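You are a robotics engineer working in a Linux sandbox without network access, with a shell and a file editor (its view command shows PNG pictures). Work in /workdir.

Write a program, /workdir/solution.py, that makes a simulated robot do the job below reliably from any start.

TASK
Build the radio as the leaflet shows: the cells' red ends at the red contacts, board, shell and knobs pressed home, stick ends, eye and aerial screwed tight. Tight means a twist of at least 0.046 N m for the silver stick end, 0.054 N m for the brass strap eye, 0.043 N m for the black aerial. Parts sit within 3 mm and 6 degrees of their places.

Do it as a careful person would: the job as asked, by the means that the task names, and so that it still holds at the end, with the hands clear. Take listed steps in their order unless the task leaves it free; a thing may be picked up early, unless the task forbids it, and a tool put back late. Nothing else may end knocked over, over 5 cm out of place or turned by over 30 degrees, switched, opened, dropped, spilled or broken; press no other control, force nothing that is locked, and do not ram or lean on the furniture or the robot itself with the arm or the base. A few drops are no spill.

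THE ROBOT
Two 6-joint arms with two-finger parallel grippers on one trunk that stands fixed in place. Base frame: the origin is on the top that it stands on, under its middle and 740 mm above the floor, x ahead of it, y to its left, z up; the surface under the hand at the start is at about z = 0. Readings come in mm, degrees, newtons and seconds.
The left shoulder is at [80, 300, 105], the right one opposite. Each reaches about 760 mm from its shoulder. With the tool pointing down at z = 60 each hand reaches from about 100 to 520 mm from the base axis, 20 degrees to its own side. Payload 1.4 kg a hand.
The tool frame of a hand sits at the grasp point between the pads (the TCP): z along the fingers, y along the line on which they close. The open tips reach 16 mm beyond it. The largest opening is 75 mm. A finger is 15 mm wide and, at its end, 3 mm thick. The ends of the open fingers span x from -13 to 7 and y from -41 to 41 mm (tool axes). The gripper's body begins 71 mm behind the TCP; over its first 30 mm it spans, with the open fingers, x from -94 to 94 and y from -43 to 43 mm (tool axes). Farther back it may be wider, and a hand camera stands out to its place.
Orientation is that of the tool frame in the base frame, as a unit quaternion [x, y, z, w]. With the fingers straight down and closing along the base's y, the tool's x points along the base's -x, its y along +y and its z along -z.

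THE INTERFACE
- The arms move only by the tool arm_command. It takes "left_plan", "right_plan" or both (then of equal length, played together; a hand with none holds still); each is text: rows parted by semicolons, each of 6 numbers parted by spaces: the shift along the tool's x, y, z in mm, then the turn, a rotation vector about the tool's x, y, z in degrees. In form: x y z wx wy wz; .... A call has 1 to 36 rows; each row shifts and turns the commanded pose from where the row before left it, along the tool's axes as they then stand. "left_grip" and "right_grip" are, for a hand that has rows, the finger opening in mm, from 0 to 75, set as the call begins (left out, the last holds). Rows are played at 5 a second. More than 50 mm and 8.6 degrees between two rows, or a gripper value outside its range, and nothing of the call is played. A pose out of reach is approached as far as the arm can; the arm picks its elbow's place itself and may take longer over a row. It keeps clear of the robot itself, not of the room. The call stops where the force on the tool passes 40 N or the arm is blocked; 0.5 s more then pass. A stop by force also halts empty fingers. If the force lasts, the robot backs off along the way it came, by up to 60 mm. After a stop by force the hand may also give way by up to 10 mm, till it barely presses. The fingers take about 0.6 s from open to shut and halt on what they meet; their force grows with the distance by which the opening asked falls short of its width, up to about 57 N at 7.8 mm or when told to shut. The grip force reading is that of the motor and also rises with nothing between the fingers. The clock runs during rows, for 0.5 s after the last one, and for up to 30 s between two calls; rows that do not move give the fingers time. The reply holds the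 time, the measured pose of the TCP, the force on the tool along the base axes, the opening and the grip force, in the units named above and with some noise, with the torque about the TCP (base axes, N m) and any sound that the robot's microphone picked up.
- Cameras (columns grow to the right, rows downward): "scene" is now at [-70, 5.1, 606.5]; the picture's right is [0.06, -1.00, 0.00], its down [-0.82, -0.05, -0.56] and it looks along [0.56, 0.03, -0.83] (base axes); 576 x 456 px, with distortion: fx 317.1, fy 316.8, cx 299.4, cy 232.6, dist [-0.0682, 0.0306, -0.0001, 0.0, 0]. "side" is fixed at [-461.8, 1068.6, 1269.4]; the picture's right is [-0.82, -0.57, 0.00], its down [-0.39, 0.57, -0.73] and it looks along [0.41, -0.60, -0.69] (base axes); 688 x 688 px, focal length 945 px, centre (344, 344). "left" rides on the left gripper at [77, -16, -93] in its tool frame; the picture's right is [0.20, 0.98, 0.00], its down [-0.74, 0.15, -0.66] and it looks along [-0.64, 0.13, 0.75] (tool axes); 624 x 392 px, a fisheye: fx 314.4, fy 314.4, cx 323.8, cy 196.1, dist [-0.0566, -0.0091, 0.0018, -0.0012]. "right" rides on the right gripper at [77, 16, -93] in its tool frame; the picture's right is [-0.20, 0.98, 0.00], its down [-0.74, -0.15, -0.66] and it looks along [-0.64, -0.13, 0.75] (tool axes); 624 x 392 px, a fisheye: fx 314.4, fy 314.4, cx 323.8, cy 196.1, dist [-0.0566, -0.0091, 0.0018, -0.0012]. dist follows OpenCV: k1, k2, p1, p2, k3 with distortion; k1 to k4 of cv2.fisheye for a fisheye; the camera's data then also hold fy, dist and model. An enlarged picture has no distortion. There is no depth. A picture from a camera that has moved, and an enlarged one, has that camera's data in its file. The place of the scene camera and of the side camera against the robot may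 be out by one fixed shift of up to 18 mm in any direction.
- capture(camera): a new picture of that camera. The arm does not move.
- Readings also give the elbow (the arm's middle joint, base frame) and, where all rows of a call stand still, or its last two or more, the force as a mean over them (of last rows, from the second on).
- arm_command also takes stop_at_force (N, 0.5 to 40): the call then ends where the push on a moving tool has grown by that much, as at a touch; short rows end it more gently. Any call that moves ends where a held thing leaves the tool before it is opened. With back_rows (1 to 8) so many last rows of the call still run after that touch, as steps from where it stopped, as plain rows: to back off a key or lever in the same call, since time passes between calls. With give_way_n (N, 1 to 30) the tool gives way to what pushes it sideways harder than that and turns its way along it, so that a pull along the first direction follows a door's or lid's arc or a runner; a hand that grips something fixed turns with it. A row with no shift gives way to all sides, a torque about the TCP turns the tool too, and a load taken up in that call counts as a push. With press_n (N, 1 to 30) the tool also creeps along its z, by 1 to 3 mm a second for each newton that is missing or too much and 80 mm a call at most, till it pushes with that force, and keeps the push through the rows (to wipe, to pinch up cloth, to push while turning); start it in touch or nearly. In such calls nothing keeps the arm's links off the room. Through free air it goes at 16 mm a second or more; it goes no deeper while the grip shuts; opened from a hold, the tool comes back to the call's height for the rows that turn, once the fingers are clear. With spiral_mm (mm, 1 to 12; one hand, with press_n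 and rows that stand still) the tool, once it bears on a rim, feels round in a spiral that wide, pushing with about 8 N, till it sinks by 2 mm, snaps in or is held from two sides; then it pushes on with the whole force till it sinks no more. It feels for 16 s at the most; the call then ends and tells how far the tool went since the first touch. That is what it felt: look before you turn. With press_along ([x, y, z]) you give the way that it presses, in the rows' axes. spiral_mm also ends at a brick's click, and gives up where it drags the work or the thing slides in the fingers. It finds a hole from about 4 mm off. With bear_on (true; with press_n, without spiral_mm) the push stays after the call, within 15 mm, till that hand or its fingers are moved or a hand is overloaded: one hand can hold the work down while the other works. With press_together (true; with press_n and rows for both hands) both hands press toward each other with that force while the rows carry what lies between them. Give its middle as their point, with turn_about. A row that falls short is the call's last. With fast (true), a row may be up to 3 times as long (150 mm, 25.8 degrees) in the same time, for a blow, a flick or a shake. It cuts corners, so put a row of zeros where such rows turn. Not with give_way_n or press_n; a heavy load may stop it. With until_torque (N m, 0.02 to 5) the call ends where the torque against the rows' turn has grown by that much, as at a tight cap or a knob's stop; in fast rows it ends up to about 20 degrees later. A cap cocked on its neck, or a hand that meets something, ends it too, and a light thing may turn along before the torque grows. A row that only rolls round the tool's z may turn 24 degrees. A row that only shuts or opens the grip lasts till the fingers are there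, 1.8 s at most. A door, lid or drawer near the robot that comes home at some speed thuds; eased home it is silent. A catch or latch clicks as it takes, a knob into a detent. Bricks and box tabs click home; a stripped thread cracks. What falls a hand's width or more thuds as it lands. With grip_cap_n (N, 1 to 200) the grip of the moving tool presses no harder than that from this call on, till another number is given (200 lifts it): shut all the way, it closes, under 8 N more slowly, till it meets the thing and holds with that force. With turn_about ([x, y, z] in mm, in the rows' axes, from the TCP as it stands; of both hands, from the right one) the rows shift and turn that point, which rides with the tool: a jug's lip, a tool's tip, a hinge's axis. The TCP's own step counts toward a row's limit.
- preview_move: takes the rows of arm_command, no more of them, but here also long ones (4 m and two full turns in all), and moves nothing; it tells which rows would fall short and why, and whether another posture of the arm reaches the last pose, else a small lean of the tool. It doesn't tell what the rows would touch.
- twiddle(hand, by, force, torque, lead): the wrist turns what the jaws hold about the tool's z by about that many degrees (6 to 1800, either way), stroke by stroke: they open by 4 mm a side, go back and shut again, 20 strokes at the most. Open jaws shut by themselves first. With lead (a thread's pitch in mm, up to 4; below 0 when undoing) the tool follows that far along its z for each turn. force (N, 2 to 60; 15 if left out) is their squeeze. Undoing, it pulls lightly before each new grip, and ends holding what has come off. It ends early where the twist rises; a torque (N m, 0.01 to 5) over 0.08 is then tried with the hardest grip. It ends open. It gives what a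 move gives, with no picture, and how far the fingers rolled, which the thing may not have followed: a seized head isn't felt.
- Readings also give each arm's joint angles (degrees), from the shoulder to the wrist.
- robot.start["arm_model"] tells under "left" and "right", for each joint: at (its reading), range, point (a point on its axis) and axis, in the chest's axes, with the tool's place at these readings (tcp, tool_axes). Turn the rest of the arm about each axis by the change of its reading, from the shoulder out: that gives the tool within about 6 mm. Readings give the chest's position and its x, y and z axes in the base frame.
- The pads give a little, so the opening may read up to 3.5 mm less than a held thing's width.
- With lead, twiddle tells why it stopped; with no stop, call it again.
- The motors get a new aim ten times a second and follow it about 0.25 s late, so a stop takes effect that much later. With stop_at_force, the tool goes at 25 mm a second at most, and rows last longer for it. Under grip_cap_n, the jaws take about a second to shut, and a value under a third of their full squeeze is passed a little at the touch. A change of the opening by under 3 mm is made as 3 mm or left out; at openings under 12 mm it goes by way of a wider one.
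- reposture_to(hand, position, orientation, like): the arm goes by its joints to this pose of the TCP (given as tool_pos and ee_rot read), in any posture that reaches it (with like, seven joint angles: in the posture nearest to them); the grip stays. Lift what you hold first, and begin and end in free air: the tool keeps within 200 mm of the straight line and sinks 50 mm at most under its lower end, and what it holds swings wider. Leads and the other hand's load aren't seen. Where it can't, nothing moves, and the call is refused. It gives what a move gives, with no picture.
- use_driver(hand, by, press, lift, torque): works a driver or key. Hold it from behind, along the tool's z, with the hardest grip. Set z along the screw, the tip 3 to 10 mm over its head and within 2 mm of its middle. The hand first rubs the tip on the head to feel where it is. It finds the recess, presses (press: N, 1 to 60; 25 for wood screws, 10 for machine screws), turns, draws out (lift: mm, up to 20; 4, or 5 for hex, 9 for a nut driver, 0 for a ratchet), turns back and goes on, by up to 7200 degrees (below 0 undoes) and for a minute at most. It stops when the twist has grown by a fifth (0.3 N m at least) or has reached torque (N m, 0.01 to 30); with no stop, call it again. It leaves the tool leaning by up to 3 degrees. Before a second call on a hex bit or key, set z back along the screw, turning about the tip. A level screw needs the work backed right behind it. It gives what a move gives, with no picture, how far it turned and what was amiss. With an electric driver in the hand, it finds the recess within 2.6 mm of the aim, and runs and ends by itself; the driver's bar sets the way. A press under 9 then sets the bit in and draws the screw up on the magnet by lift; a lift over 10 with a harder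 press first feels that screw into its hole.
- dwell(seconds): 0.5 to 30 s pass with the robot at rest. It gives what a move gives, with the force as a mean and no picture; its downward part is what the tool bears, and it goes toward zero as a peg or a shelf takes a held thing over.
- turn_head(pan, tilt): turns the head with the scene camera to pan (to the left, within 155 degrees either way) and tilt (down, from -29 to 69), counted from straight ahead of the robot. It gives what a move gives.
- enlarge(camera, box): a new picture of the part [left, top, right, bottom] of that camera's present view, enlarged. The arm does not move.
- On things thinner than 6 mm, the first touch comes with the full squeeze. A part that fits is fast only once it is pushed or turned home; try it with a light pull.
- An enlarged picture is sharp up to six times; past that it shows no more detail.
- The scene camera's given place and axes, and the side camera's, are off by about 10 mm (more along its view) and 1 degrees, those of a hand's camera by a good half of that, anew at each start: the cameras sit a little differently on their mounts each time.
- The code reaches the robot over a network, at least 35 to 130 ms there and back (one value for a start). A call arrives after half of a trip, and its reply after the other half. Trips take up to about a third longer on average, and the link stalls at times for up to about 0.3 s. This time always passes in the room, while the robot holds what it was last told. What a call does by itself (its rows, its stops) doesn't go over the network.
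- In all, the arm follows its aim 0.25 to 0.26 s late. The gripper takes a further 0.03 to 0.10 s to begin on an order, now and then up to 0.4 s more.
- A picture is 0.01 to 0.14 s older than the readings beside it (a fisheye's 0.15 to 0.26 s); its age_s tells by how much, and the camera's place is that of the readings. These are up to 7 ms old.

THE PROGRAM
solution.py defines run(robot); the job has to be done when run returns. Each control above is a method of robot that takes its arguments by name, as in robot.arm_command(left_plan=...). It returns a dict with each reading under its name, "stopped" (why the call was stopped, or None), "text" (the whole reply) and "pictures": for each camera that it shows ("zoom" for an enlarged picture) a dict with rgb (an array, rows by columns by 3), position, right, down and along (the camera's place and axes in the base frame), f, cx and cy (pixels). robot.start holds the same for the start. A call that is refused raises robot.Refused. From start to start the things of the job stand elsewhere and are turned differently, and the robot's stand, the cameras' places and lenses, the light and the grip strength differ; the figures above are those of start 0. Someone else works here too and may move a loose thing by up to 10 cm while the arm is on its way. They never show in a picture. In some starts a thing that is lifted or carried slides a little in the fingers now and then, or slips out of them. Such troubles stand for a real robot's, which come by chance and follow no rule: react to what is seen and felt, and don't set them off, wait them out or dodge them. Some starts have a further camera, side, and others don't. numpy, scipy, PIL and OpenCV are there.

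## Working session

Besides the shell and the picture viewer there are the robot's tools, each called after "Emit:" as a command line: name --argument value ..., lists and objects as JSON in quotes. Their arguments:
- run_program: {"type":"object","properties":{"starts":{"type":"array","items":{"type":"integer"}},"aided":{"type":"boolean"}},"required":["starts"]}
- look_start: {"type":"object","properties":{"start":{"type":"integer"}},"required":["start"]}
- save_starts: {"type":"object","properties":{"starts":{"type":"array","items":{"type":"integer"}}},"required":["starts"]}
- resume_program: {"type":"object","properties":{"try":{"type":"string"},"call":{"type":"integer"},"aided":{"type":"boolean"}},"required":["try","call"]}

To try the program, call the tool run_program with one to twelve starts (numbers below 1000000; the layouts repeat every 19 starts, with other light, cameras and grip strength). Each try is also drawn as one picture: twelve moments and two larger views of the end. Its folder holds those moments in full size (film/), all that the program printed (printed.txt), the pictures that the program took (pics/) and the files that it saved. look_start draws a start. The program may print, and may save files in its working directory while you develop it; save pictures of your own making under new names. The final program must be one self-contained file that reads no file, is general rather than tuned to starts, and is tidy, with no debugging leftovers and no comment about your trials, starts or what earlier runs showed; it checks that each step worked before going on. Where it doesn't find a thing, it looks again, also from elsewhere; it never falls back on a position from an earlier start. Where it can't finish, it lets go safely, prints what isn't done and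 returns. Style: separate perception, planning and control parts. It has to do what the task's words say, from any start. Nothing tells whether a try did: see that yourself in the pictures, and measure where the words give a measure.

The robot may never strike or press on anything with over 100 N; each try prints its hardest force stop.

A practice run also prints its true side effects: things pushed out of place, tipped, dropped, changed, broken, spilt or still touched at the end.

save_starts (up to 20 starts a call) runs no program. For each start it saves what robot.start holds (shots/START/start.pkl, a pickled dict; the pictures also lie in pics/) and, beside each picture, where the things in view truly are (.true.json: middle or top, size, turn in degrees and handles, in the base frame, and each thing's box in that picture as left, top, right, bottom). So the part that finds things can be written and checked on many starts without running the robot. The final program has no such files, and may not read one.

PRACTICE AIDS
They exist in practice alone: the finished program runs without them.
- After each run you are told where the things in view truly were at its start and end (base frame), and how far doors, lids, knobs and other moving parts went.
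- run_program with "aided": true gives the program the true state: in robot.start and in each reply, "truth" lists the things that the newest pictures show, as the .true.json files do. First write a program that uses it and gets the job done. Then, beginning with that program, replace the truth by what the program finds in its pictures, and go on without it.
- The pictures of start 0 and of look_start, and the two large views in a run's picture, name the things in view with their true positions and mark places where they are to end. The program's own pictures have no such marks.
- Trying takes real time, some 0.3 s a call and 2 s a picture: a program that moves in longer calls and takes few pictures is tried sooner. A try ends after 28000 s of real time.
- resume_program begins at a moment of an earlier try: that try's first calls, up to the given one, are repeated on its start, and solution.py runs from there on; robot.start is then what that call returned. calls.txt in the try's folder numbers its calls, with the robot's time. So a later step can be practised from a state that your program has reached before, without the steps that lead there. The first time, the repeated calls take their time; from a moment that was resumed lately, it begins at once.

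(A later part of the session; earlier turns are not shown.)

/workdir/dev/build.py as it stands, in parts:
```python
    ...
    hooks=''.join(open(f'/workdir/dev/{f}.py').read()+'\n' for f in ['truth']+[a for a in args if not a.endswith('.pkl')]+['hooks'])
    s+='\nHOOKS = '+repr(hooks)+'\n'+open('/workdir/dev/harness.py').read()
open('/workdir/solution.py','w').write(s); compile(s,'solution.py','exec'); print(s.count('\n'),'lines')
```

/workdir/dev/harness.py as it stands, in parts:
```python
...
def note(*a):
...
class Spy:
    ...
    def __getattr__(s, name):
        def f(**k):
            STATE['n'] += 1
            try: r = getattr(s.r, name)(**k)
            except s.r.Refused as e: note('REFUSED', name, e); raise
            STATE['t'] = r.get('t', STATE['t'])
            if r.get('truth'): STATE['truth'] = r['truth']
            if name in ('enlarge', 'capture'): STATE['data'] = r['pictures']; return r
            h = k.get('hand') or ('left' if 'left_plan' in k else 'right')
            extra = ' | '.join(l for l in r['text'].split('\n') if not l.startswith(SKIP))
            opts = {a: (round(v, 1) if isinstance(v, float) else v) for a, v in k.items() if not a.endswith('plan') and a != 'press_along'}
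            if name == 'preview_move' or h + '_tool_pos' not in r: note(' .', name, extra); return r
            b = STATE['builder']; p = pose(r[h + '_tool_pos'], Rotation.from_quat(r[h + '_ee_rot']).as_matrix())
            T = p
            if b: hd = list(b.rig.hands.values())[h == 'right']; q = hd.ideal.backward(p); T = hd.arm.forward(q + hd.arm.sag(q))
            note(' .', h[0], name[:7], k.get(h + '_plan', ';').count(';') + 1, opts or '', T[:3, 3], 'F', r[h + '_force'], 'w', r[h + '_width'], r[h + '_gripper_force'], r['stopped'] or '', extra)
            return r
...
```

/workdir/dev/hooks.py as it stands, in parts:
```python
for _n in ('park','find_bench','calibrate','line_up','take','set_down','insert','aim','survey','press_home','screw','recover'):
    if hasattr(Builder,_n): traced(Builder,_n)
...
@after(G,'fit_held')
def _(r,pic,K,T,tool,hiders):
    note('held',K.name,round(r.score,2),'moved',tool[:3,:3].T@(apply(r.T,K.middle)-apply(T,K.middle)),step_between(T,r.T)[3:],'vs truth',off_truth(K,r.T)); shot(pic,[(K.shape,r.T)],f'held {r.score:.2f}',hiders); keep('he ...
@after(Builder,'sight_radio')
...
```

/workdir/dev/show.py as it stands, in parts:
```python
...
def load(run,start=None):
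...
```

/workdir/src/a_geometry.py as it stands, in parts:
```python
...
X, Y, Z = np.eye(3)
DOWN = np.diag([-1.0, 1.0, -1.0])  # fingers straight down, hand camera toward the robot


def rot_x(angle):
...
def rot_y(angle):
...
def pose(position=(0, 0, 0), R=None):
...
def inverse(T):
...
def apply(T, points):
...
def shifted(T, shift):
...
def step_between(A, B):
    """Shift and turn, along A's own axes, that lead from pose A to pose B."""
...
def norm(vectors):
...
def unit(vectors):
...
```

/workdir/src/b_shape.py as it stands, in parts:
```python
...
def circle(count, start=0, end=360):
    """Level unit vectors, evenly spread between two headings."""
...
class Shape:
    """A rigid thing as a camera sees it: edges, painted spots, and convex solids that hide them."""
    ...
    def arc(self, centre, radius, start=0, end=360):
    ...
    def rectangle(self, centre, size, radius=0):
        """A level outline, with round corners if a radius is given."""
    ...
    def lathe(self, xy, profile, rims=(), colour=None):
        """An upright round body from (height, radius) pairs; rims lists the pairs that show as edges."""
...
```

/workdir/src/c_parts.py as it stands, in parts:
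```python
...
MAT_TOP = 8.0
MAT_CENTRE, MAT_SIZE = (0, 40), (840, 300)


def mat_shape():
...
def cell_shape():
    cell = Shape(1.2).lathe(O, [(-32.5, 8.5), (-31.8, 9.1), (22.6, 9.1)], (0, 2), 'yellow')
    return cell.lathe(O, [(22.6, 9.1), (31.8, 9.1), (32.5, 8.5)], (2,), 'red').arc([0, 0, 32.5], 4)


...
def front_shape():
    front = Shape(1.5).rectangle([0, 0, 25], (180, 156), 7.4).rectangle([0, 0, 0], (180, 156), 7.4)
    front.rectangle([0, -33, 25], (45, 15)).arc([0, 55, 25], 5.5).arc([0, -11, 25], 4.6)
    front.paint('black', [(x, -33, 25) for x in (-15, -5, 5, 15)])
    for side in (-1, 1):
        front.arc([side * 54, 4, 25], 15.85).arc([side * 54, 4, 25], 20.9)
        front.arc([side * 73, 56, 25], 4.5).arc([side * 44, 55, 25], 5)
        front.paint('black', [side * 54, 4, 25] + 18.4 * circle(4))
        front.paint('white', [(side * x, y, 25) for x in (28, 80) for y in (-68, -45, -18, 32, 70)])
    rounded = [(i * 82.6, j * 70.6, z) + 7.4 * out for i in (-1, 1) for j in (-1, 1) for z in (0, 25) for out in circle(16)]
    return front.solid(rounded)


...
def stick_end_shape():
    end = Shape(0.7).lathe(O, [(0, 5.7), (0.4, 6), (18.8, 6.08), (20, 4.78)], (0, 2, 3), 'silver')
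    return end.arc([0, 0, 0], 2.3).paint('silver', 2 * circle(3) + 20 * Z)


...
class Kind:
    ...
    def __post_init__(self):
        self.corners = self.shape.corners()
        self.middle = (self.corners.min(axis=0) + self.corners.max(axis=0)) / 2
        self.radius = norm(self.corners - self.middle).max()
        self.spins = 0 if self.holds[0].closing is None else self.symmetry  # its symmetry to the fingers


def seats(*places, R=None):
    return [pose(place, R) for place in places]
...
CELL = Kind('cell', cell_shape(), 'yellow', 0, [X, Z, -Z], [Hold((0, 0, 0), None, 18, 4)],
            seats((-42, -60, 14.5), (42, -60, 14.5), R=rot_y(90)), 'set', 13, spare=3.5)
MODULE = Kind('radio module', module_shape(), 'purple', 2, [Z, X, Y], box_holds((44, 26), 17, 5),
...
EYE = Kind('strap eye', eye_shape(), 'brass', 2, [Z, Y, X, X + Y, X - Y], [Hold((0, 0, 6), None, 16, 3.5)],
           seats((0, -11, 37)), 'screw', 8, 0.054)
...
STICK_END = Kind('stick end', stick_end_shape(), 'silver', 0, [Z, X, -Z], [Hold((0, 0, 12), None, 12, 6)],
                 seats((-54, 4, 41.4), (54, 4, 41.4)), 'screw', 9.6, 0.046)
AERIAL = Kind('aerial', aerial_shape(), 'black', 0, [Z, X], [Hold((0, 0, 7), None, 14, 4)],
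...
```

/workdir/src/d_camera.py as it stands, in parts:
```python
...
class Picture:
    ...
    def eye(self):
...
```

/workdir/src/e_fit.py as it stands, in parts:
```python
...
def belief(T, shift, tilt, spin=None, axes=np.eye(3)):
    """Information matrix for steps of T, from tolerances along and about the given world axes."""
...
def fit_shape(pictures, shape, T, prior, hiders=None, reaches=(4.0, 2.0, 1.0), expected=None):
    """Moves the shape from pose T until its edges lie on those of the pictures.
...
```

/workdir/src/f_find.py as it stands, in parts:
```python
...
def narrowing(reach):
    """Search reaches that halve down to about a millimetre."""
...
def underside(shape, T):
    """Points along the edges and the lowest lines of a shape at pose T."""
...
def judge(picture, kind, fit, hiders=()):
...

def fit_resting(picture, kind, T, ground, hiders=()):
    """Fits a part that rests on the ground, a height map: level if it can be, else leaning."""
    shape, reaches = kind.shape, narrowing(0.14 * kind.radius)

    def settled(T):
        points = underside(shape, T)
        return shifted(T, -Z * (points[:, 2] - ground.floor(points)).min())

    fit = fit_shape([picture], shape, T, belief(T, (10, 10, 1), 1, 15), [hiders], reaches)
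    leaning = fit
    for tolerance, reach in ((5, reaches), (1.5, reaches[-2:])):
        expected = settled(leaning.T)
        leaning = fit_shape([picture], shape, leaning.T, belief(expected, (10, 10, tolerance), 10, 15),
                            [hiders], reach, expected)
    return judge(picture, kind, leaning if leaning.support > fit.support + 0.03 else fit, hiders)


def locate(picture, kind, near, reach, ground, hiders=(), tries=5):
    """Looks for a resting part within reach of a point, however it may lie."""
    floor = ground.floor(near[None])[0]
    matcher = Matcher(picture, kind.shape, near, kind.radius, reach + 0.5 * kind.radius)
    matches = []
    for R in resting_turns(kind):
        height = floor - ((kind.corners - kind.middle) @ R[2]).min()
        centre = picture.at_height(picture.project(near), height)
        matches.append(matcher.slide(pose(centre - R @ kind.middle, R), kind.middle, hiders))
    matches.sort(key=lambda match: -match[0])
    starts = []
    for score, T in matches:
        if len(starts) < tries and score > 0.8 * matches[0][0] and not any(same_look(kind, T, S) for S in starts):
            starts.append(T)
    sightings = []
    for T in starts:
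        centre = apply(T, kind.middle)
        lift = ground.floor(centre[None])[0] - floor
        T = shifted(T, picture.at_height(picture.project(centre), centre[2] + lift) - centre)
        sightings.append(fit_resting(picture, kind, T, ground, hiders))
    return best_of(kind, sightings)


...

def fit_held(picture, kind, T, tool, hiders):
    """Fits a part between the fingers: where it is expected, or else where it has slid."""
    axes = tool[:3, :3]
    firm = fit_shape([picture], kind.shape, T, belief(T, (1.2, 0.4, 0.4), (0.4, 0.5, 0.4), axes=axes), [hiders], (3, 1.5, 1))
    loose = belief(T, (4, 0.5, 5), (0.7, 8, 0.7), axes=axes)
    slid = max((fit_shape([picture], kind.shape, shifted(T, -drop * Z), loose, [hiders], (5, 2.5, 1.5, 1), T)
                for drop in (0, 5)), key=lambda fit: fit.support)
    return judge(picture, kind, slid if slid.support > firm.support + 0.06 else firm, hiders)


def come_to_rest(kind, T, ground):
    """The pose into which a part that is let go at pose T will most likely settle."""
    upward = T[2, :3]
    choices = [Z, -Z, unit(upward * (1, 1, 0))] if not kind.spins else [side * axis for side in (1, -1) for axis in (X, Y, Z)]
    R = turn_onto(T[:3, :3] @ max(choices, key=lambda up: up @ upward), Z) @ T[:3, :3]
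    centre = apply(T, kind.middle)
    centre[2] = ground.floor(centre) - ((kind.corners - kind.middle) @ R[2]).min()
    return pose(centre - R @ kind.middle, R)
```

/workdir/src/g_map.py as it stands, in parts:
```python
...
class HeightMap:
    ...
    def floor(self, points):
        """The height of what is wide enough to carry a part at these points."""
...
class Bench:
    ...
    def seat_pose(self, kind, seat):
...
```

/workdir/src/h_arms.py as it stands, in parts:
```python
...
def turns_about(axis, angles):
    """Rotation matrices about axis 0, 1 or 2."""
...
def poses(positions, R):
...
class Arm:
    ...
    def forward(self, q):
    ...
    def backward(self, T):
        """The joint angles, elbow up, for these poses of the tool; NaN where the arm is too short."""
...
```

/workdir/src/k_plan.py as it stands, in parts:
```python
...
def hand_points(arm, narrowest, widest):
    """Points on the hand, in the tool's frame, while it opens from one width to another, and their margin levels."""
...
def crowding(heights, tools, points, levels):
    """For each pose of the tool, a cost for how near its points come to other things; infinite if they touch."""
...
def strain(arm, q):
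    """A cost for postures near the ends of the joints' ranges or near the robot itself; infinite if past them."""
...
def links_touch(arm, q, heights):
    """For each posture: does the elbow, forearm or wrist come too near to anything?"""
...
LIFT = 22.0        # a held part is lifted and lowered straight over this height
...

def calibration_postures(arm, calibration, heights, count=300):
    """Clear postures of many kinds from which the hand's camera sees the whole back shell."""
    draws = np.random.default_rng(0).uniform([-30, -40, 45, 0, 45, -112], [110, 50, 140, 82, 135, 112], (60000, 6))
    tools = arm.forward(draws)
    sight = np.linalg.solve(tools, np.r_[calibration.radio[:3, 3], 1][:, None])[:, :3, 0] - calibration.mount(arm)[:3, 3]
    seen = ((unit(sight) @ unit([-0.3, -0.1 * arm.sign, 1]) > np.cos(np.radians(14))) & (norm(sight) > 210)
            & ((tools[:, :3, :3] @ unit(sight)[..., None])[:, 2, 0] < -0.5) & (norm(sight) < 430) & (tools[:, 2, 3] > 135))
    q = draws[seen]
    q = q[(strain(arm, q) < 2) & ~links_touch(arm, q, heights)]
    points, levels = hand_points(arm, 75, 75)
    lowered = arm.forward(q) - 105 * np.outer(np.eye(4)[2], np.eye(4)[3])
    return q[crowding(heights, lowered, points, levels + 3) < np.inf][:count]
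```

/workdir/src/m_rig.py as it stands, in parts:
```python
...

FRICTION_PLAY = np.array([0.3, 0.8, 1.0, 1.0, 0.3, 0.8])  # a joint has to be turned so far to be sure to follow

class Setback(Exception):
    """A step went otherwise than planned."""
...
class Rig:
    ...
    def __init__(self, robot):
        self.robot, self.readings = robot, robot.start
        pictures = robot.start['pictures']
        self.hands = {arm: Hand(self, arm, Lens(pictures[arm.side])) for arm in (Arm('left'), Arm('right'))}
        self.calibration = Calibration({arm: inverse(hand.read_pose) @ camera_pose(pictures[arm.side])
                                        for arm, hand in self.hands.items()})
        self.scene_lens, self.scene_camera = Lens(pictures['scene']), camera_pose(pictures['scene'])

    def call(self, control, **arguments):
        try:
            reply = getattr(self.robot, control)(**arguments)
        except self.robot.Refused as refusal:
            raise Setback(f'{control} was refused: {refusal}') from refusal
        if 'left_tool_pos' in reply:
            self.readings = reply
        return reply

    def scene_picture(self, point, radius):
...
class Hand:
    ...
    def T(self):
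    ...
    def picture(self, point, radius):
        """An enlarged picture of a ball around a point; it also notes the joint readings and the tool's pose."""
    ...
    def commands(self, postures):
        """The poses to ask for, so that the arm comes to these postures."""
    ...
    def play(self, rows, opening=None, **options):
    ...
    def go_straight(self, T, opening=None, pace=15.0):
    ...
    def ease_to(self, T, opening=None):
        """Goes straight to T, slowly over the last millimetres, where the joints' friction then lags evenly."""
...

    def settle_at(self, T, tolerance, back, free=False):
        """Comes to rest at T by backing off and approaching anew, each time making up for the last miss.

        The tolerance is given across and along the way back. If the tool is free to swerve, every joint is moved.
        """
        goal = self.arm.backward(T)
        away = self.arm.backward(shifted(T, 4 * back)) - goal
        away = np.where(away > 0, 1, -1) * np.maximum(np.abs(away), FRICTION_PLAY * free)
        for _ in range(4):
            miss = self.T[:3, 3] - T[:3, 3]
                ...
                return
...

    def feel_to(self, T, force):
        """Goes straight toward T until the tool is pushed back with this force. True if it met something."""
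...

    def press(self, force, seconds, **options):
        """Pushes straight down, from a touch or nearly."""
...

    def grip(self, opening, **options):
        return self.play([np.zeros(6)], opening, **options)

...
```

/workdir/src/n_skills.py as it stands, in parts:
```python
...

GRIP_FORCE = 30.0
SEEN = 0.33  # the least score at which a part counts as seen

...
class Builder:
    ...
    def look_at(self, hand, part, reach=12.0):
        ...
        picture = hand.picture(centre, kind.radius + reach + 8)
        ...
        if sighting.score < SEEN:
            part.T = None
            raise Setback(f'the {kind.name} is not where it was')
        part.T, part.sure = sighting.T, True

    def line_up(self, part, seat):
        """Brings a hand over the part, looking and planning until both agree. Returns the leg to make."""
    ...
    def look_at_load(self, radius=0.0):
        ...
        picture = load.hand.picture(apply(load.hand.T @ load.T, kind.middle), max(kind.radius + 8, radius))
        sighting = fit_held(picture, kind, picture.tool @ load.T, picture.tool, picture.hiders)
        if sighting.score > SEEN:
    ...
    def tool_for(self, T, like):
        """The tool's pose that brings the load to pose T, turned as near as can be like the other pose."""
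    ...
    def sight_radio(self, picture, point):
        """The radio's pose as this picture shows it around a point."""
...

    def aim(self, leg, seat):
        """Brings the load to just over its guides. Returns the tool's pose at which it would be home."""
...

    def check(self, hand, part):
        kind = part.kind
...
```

View /workdir/tmp/a.png

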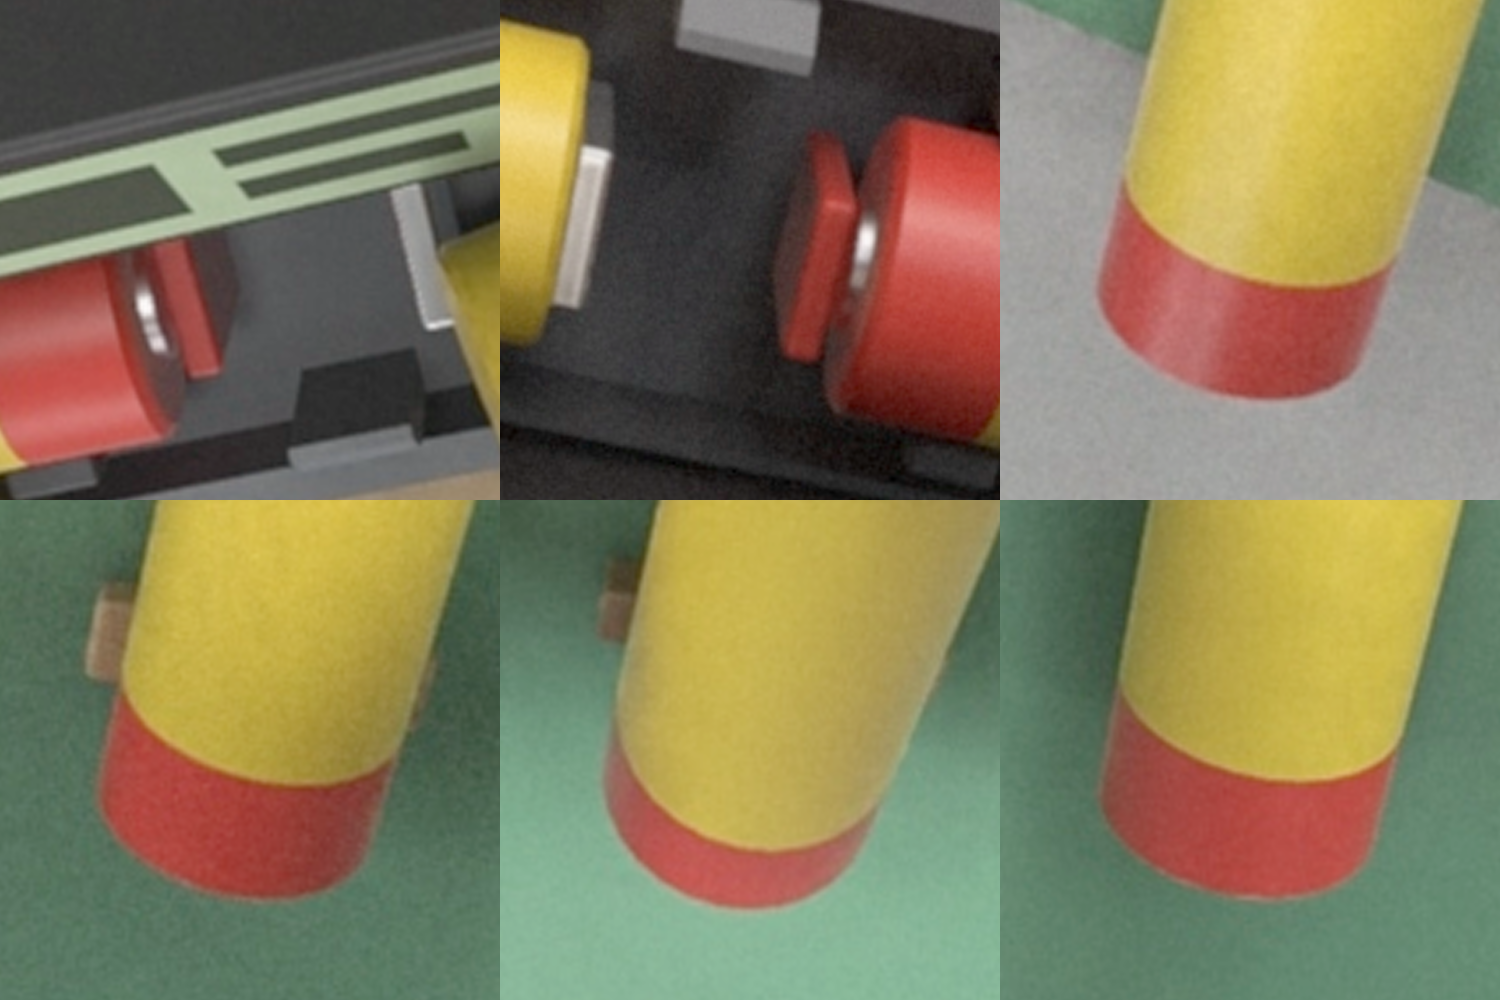

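```bash
cd /workdir && python - <<'E'
def sub(path, old, new):
    s=open(path).read(); assert s.count(old)==1,(path,old,s.count(old)); open(path,'w').write(s.replace(old,new))
P='src/c_parts.py'
sub(P,"""    cell = Shape(1.2).lathe(O, [(-32.5, 8.5), (-31.8, 9.1), (22.6, 9.1)], (0, 2), 'yellow')
    return cell.lathe(O, [(22.6, 9.1), (31.8, 9.1), (32.5, 8.5)], (2,), 'red').arc([0, 0, 32.5], 4)""",
"""    cell = Shape(1.2).lathe(O, [(-32.5, 8.4), (-31.9, 9.05), (22, 9.05)], (0, 2), 'yellow')
    cell.lathe(O, [(22, 9.05), (30.9, 9.05), (31.5, 8.4)], (2,), 'red')
    return cell.lathe(O, [(31.5, 3.2), (32.5, 3.2)], (1,))""")
sub(P,"""    front.rectangle([0, -33, 25], (45, 15)).arc([0, 55, 25], 5.5).arc([0, -11, 25], 4.6)""",
"""    front.rectangle([0, -33, 25], (45.8, 15.8)).arc([0, 55, 25], 5.8).arc([0, -11, 25], 5.1)""")
sub(P,"""        front.arc([side * 54, 4, 25], 15.85).arc([side * 54, 4, 25], 20.9)
        front.arc([side * 73, 56, 25], 4.5).arc([side * 44, 55, 25], 5)""",
"""        front.arc([side * 54, 4, 25], 15.95).arc([side * 54, 4, 25], 20.8)
        front.arc([side * 73, 56, 25], 4.8).arc([side * 44, 55, 25], 5.3)""")
sub(P,"[(0, 5.7), (0.4, 6), (18.8, 6.08), (20, 4.78)], (0, 2, 3)","[(0, 6.03), (18.7, 6.05), (20, 4.8)], (0, 1, 2)")
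sub(P,"seats((-42, -60, 14.5), (42, -60, 14.5), R=rot_y(90))","seats((-41.8, -60, 14.5), (42.2, -60, 14.5), R=rot_y(90))")
sub(P,"seats((-54, 4, 41.4), (54, 4, 41.4)), 'screw', 9.6, 0.046)","seats((-54, 4, 43.3), (54, 4, 43.3)), 'screw', 7.7, 0.046)")
sub(P,"""        self.spins = 0 if self.holds[0].closing is None else self.symmetry  # its symmetry to the fingers
""","""        self.spins = 0 if self.holds[0].closing is None else self.symmetry  # its symmetry to the fingers
        self.depth_error = 0.6 + 22 / self.radius  # of the distance that its size in a picture tells
        self.stop = THREAD_LENGTH if self.fastening == 'screw' else self.spare  # it slides down to this height
""")
sub(P,"MAT_CENTRE, MAT_SIZE = (0, 40), (840, 300)\n","MAT_CENTRE, MAT_SIZE = (0, 40), (840, 300)\nTHREAD_LENGTH, THREAD_TURN = 2.6, 1080.0\n")

P='src/f_find.py'
s=open(P).read()
a=s.index("def fit_resting("); b=s.index("def locate(")
s=s[:a]+'''def along_sight(picture, kind, T, point, expected, tolerances):
    """Slides a fitted part along the line of sight to one of its points, toward where that point is expected."""
    seen, weights = apply(T, point), np.power(tolerances, -2.0)
    ray = unit(seen - picture.eye)
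    return shifted(T, ray * (weights * ray @ (expected - seen)) / (weights @ ray ** 2 + kind.depth_error ** -2))


def fit_resting(picture, kind, T, ground, hiders=()):
    """Fits a part that rests on the ground, a height map: level if it can be, else leaning."""
    shape, reaches = kind.shape, narrowing(0.14 * kind.radius)

    def settled(T):
        points = underside(shape, T)
        return shifted(T, -Z * (points[:, 2] - ground.floor(points)).min())

    fit = fit_shape([picture], shape, T, belief(T, (10, 10, 1), 0.7, 15), [hiders], reaches)
    fit = leaning = fit_shape([picture], shape, fit.T, belief(T, (10, 10, 3), 0.7, 15), [hiders], reaches[-1:], T)
    for tolerance, reach in ((5, reaches), (2, reaches[-2:])):
        expected = settled(leaning.T)
        leaning = fit_shape([picture], shape, leaning.T, belief(expected, (10, 10, tolerance), 10, 15),
                            [hiders], reach, expected)
    uneven = np.ptp(ground.floor(underside(shape, leaning.T)[:, None] + 4 * circle(4))) > 1
    if leaning.support > fit.support + (0.03 if uneven or kind is EYE else 0.08):
        fit = leaning
    sighting = judge(picture, kind, fit, hiders)
    expected = apply(settled(fit.T), kind.middle)
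    sighting.T = along_sight(picture, kind, fit.T, kind.middle, expected, (99, 99, 0.5))
    return sighting


'''+s[b:]
a=s.index("def fit_held("); b=s.index("def come_to_rest(")
s=s[:a]+'''def fit_held(picture, kind, T, tolerances):
    """Fits a part between the fingers, where it is expected or else where it has slid or swung to.

    The tolerances tell how far the point at which it is held may have moved along the base's axes.
    """
    axes, hiders = picture.tool[:3, :3], [picture.hiders]
    held_at = apply(inverse(T) @ picture.tool, 12 * Z)

    def fitted(start, slide, swing, reaches):
        fit = fit_shape([picture], kind.shape, start, belief(T, (slide, 0.5, slide), (0.5, swing, 0.5), axes=axes),
                        hiders, reaches, T)
        return fit_shape([picture], kind.shape, fit.T, belief(T, slide + 2, (0.5, swing, 0.5), axes=axes),
                         hiders, (1, 0.8), T)

    firm = fitted(T, 0.8, 0.6, (3, 1.5))
    hinge = picture.tool @ pose(12 * Z)
    starts = [shifted(T, -drop * Z) for drop in (0, 5)]
    starts += [hinge @ pose(R=rot_y(swing)) @ inverse(hinge) @ T for swing in (-12, 12)]
    loose = max((fitted(start, 4, 10, (5, 2.5, 1.5)) for start in starts), key=lambda fit: fit.support)
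    sighting = judge(picture, kind, loose if loose.support > firm.support + 0.06 else firm, picture.hiders)
    sighting.T = along_sight(picture, kind, sighting.T, held_at, hinge[:3, 3], tolerances)
    return sighting


'''+s[b:]
open(P,'w').write(s)

P='src/m_rig.py'
sub(P,"FRICTION_PLAY = np.array([0.3, 0.8, 1.0, 1.0, 0.3, 0.8])","FRICTION_PLAY = np.array([0.6, 0.8, 1.0, 1.0, 0.6, 1.0])")
sub(P,"        self.robot, self.readings = robot, robot.start\n","        self.robot, self.readings = robot, robot.start\n        self.heard = ''  # the sounds since this was last cleared\n")
sub(P,"            self.readings = reply\n","            self.readings = reply\n        self.heard += ' '.join(line for line in reply['text'].splitlines() if 'heard' in line)\n")
s=open(P).read()
a=s.index("    def settle_at("); b=s.index("    def feel_to(")
s=s[:a]+'''    def approach(self, T, back, free=False):
        """Backs off and comes slowly to T, which makes up for the miss of a like approach before.

        If the tool is free to swerve, every joint is moved, so that its friction and play end up as before.
        """
        goal = self.arm.backward(T)
        away = self.arm.backward(shifted(T, 4 * back)) - goal
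        if not np.isfinite(away).all():
            raise Setback('a pose is out of reach')
        away = np.where(away > -0.05, 1, -1) * np.maximum(np.abs(away), FRICTION_PLAY * free)
        path = [self.read_pose, *self.commands(np.linspace(goal + away, goal, 5))]
        rows = [step_between(A, B) for A, B in zip(path, path[1:])]
        self.play([rows[0], np.zeros(6), *rows[1:], np.zeros(6)])

    def settle_at(self, T, tolerance, back):
        """Comes to rest at T, within a tolerance across and along the way back."""
        for _ in range(4):
            miss = self.T[:3, 3] - T[:3, 3]
            if norm(np.cross(miss, back)) < tolerance[0] and abs(miss @ back) < tolerance[1]:
                return
            self.approach(T, back)

'''+s[b:]
s=s.replace('''    def grip(self, opening, **options):''','''    def ease_off(self):
        """Takes back a push, so that the hand stays where it is when the fingers open."""
        self.press(1.5, 1.2)

    def grip(self, opening, **options):''')
open(P,'w').write(s)

P='src/k_plan.py'
sub(P,'''def calibration_postures(''','''def circling(arm, T, axis, heights, opening):
    """The postures, two degrees apart, through which the tool can turn clockwise about an upright axis.

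    Returns them with the index of the one at pose T.
    """
    spins = np.arange(-240, 241, 2)
    tools = pose(axis) @ poses(np.zeros((len(spins), 3)), turns_about(2, -spins)) @ pose(-axis) @ T
    q, here = arm.backward(tools), len(spins) // 2
    fine = strain(arm, q) < np.inf
    fine[fine] = ~links_touch(arm, q[fine], heights)
    fine[fine] = crowding(heights, tools[fine] + 1.5 * UPWARD, *hand_points(arm, opening, opening)) < np.inf
    fine[here] = True
    blocked = np.r_[-1, np.flatnonzero(~fine), len(spins)]
    first, end = blocked[blocked < here].max() + 1, blocked[blocked > here].min()
    return q[first:end], here - first


def calibration_postures(''')
sub(P,"    lowered = arm.forward(q) - 105 * np.outer(np.eye(4)[2], np.eye(4)[3])\n    return q[crowding(heights, lowered, points, levels + 3) < np.inf][:count]",
"    return q[crowding(heights, arm.forward(q) - 105 * UPWARD, points, levels + 3) < np.inf][:count]")
sub('src/a_geometry.py',"DOWN = np.diag([-1.0, 1.0, -1.0])  # fingers straight down, hand camera toward the robot\n",
"DOWN = np.diag([-1.0, 1.0, -1.0])  # fingers straight down, hand camera toward the robot\nUPWARD = np.outer(np.eye(4)[2], np.eye(4)[3])  # added to poses, it lifts them by a millimetre\n")

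P='src/n_skills.py'
sub(P,"GRIP_FORCE = 30.0\n","GRIP_FORCE = 45.0\nSCREW_GRIP = 20.0\n")
sub(P,"""        part.T = None
        hand.go_straight(shifted(hand.T, LIFT * Z))

    def look_at_load(self, radius=0.0):""","""        part.T = None
        self.look_at_load(tolerances=(5, 5, 0.4))
        hand.go_straight(shifted(hand.T, LIFT * Z))

    def look_at_load(self, radius=0.0, tolerances=(0.4, 0.4, 2)):""")
sub(P,"fit_held(picture, kind, picture.tool @ load.T, picture.tool, picture.hiders)","fit_held(picture, kind, picture.tool @ load.T, tolerances)")
s=open(P).read()
a=s.index("    def aim("); b=s.index("    def check(")
s=s[:a]+'''    def sight_home(self, seat, like):
        """Looks at the load and the radio. Returns the tool's pose at which the load would be home."""
        kind = self.load.part.kind
        radio = self.sight_radio(self.look_at_load(55), self.bench.seat_pose(kind, seat)[:3, 3])
        return self.tool_for(radio @ kind.seats[seat], like)

    def aim(self, seat, home, nudge):
        """Brings the load, by sight, to just over its guides. Returns the tool's pose at which it would be home."""
        hand, kind = self.load.hand, self.load.part.kind
        home = self.sight_home(seat, home)
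        hand.ease_to(shifted(home, nudge + (kind.entry + 5) * Z))
        for _ in range(5):
            hand.approach(shifted(home, nudge + (kind.entry + 2.5) * Z), Z, free=True)
            home = self.sight_home(seat, home)
            miss = step_between(shifted(home, nudge) @ self.load.T, hand.T @ self.load.T)
            if norm(((home @ self.load.T)[:3, :3] @ miss[:3])[:2]) < 0.5 and norm(miss[3:]) < 0.9:
                break
        return home

    def enter(self, home):
        """Lowers the load into its guides as far as it slides by itself, feeling for them if it is caught."""
        hand, kind = self.load.hand, self.load.part.kind
        goal = shifted(hand.T, (home[2, 3] - hand.T[2, 3] + kind.stop - 2) * Z)
        hand.feel_to(goal, 6)
        if hand.T[2, 3] - home[2, 3] > (kind.entry + kind.stop) / 2:
            hand.press(9, 0.4, spiral_mm=6)
            hand.ease_off()

    def press_home(self, hand):
        """Pushes ever harder until a snap is heard. True if it was."""
        for force in (10, 16, 23, 30, 30):
            if 'snap' not in self.rig.heard:
                hand.press(force, 1.2)
        hand.ease_off()
        return 'snap' in self.rig.heard

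'''+s[b:]
open(P,'w').write(s)
s=open('dev/hooks.py').read()
s=s.replace("def _(r,pic,K,T,tool,hiders):\n    note('held'","def _(r,pic,K,T,tol):\n    tool,hiders=pic.tool,pic.hiders; note('held'")
s=s.replace("'aim','survey','press_home'","'aim','enter','survey','press_home'")
open('dev/hooks.py','w').write(s)
s=open('dev/harness.py').read()
s=s.replace("'F', r[h + '_force'], 'w'","'F', r[h + '_force'], *(['M', r[h + '_torque'], 'roll', r[h + '_joint angles'][-1]] if 'until_torque' in k or STATE.get('M') else []), 'w'")
s=s.replace("(round(v, 1) if","(round(v, 2) if")
open('dev/harness.py','w').write(s)
E
ls runs/018_start2/state runs/018_start8/state | tr '\n' ' '; grep -n "^28[0-4]\|^ *28[0-4]" runs/018_start2/calls.txt | cut -c1-150; head -5 runs/018_start2/calls.txt | cut -c1-150
```

```text
runs/018_start2/state: 0049.pkl 0084.pkl 0116.pkl 0134.pkl 0156.pkl 0179.pkl 0201.pkl 0220.pkl 0238.pkl 0256.pkl 0282.pkl 0322.pkl 0341.pkl 0359.pkl 0415.pkl 0466.pkl  runs/018_start8/state: 0049.pkl 0085.pkl 0101.pkl 0117.pkl 0150.pkl 0185.pkl 0217.pkl 0234.pkl 0267.pkl 0284.pkl 0307.pkl 0361.pkl 0380.pkl 0403.pkl 0444.pkl 0468.pkl 0509.pkl 280:280 555.6 s arm_command
281:281 557.4 s arm_command
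282:282 557.5 s enlarge
283:283 567.9 s arm_command
284:284 567.9 s enlarge
1 5.6 s arm_command
2 10.8 s arm_command
3 10.9 s enlarge
4 11.6 s enlarge
5 16.9 s arm_command
```

```bash
cd /workdir; wc -l src/*.py dev/*.py
```

```text
   108 src/a_geometry.py
   166 src/b_shape.py
   242 src/c_parts.py
    77 src/d_camera.py
   119 src/e_fit.py
   271 src/f_find.py
    85 src/g_map.py
    95 src/h_arms.py
    86 src/i_calibration.py
   368 src/k_plan.py
   190 src/m_rig.py
   260 src/n_skills.py
    27 src/o_job.py
    11 dev/aid.py
     9 dev/build.py
    23 dev/cam.py
    28 dev/e1.py
    45 dev/e2.py
    19 dev/e3.py
    33 dev/e4.py
    20 dev/e5.py
    45 dev/exp_base.py
    71 dev/harness.py
    53 dev/hooks.py
    38 dev/kin.py
    80 dev/lib.py
    11 dev/lk.py
    56 dev/pm.py
    11 dev/show.py
    18 dev/truth.py
    16 dev/views.py
    18 dev/x1.py
    19 dev/x2.py
    15 dev/x3.py
  2733 total
```

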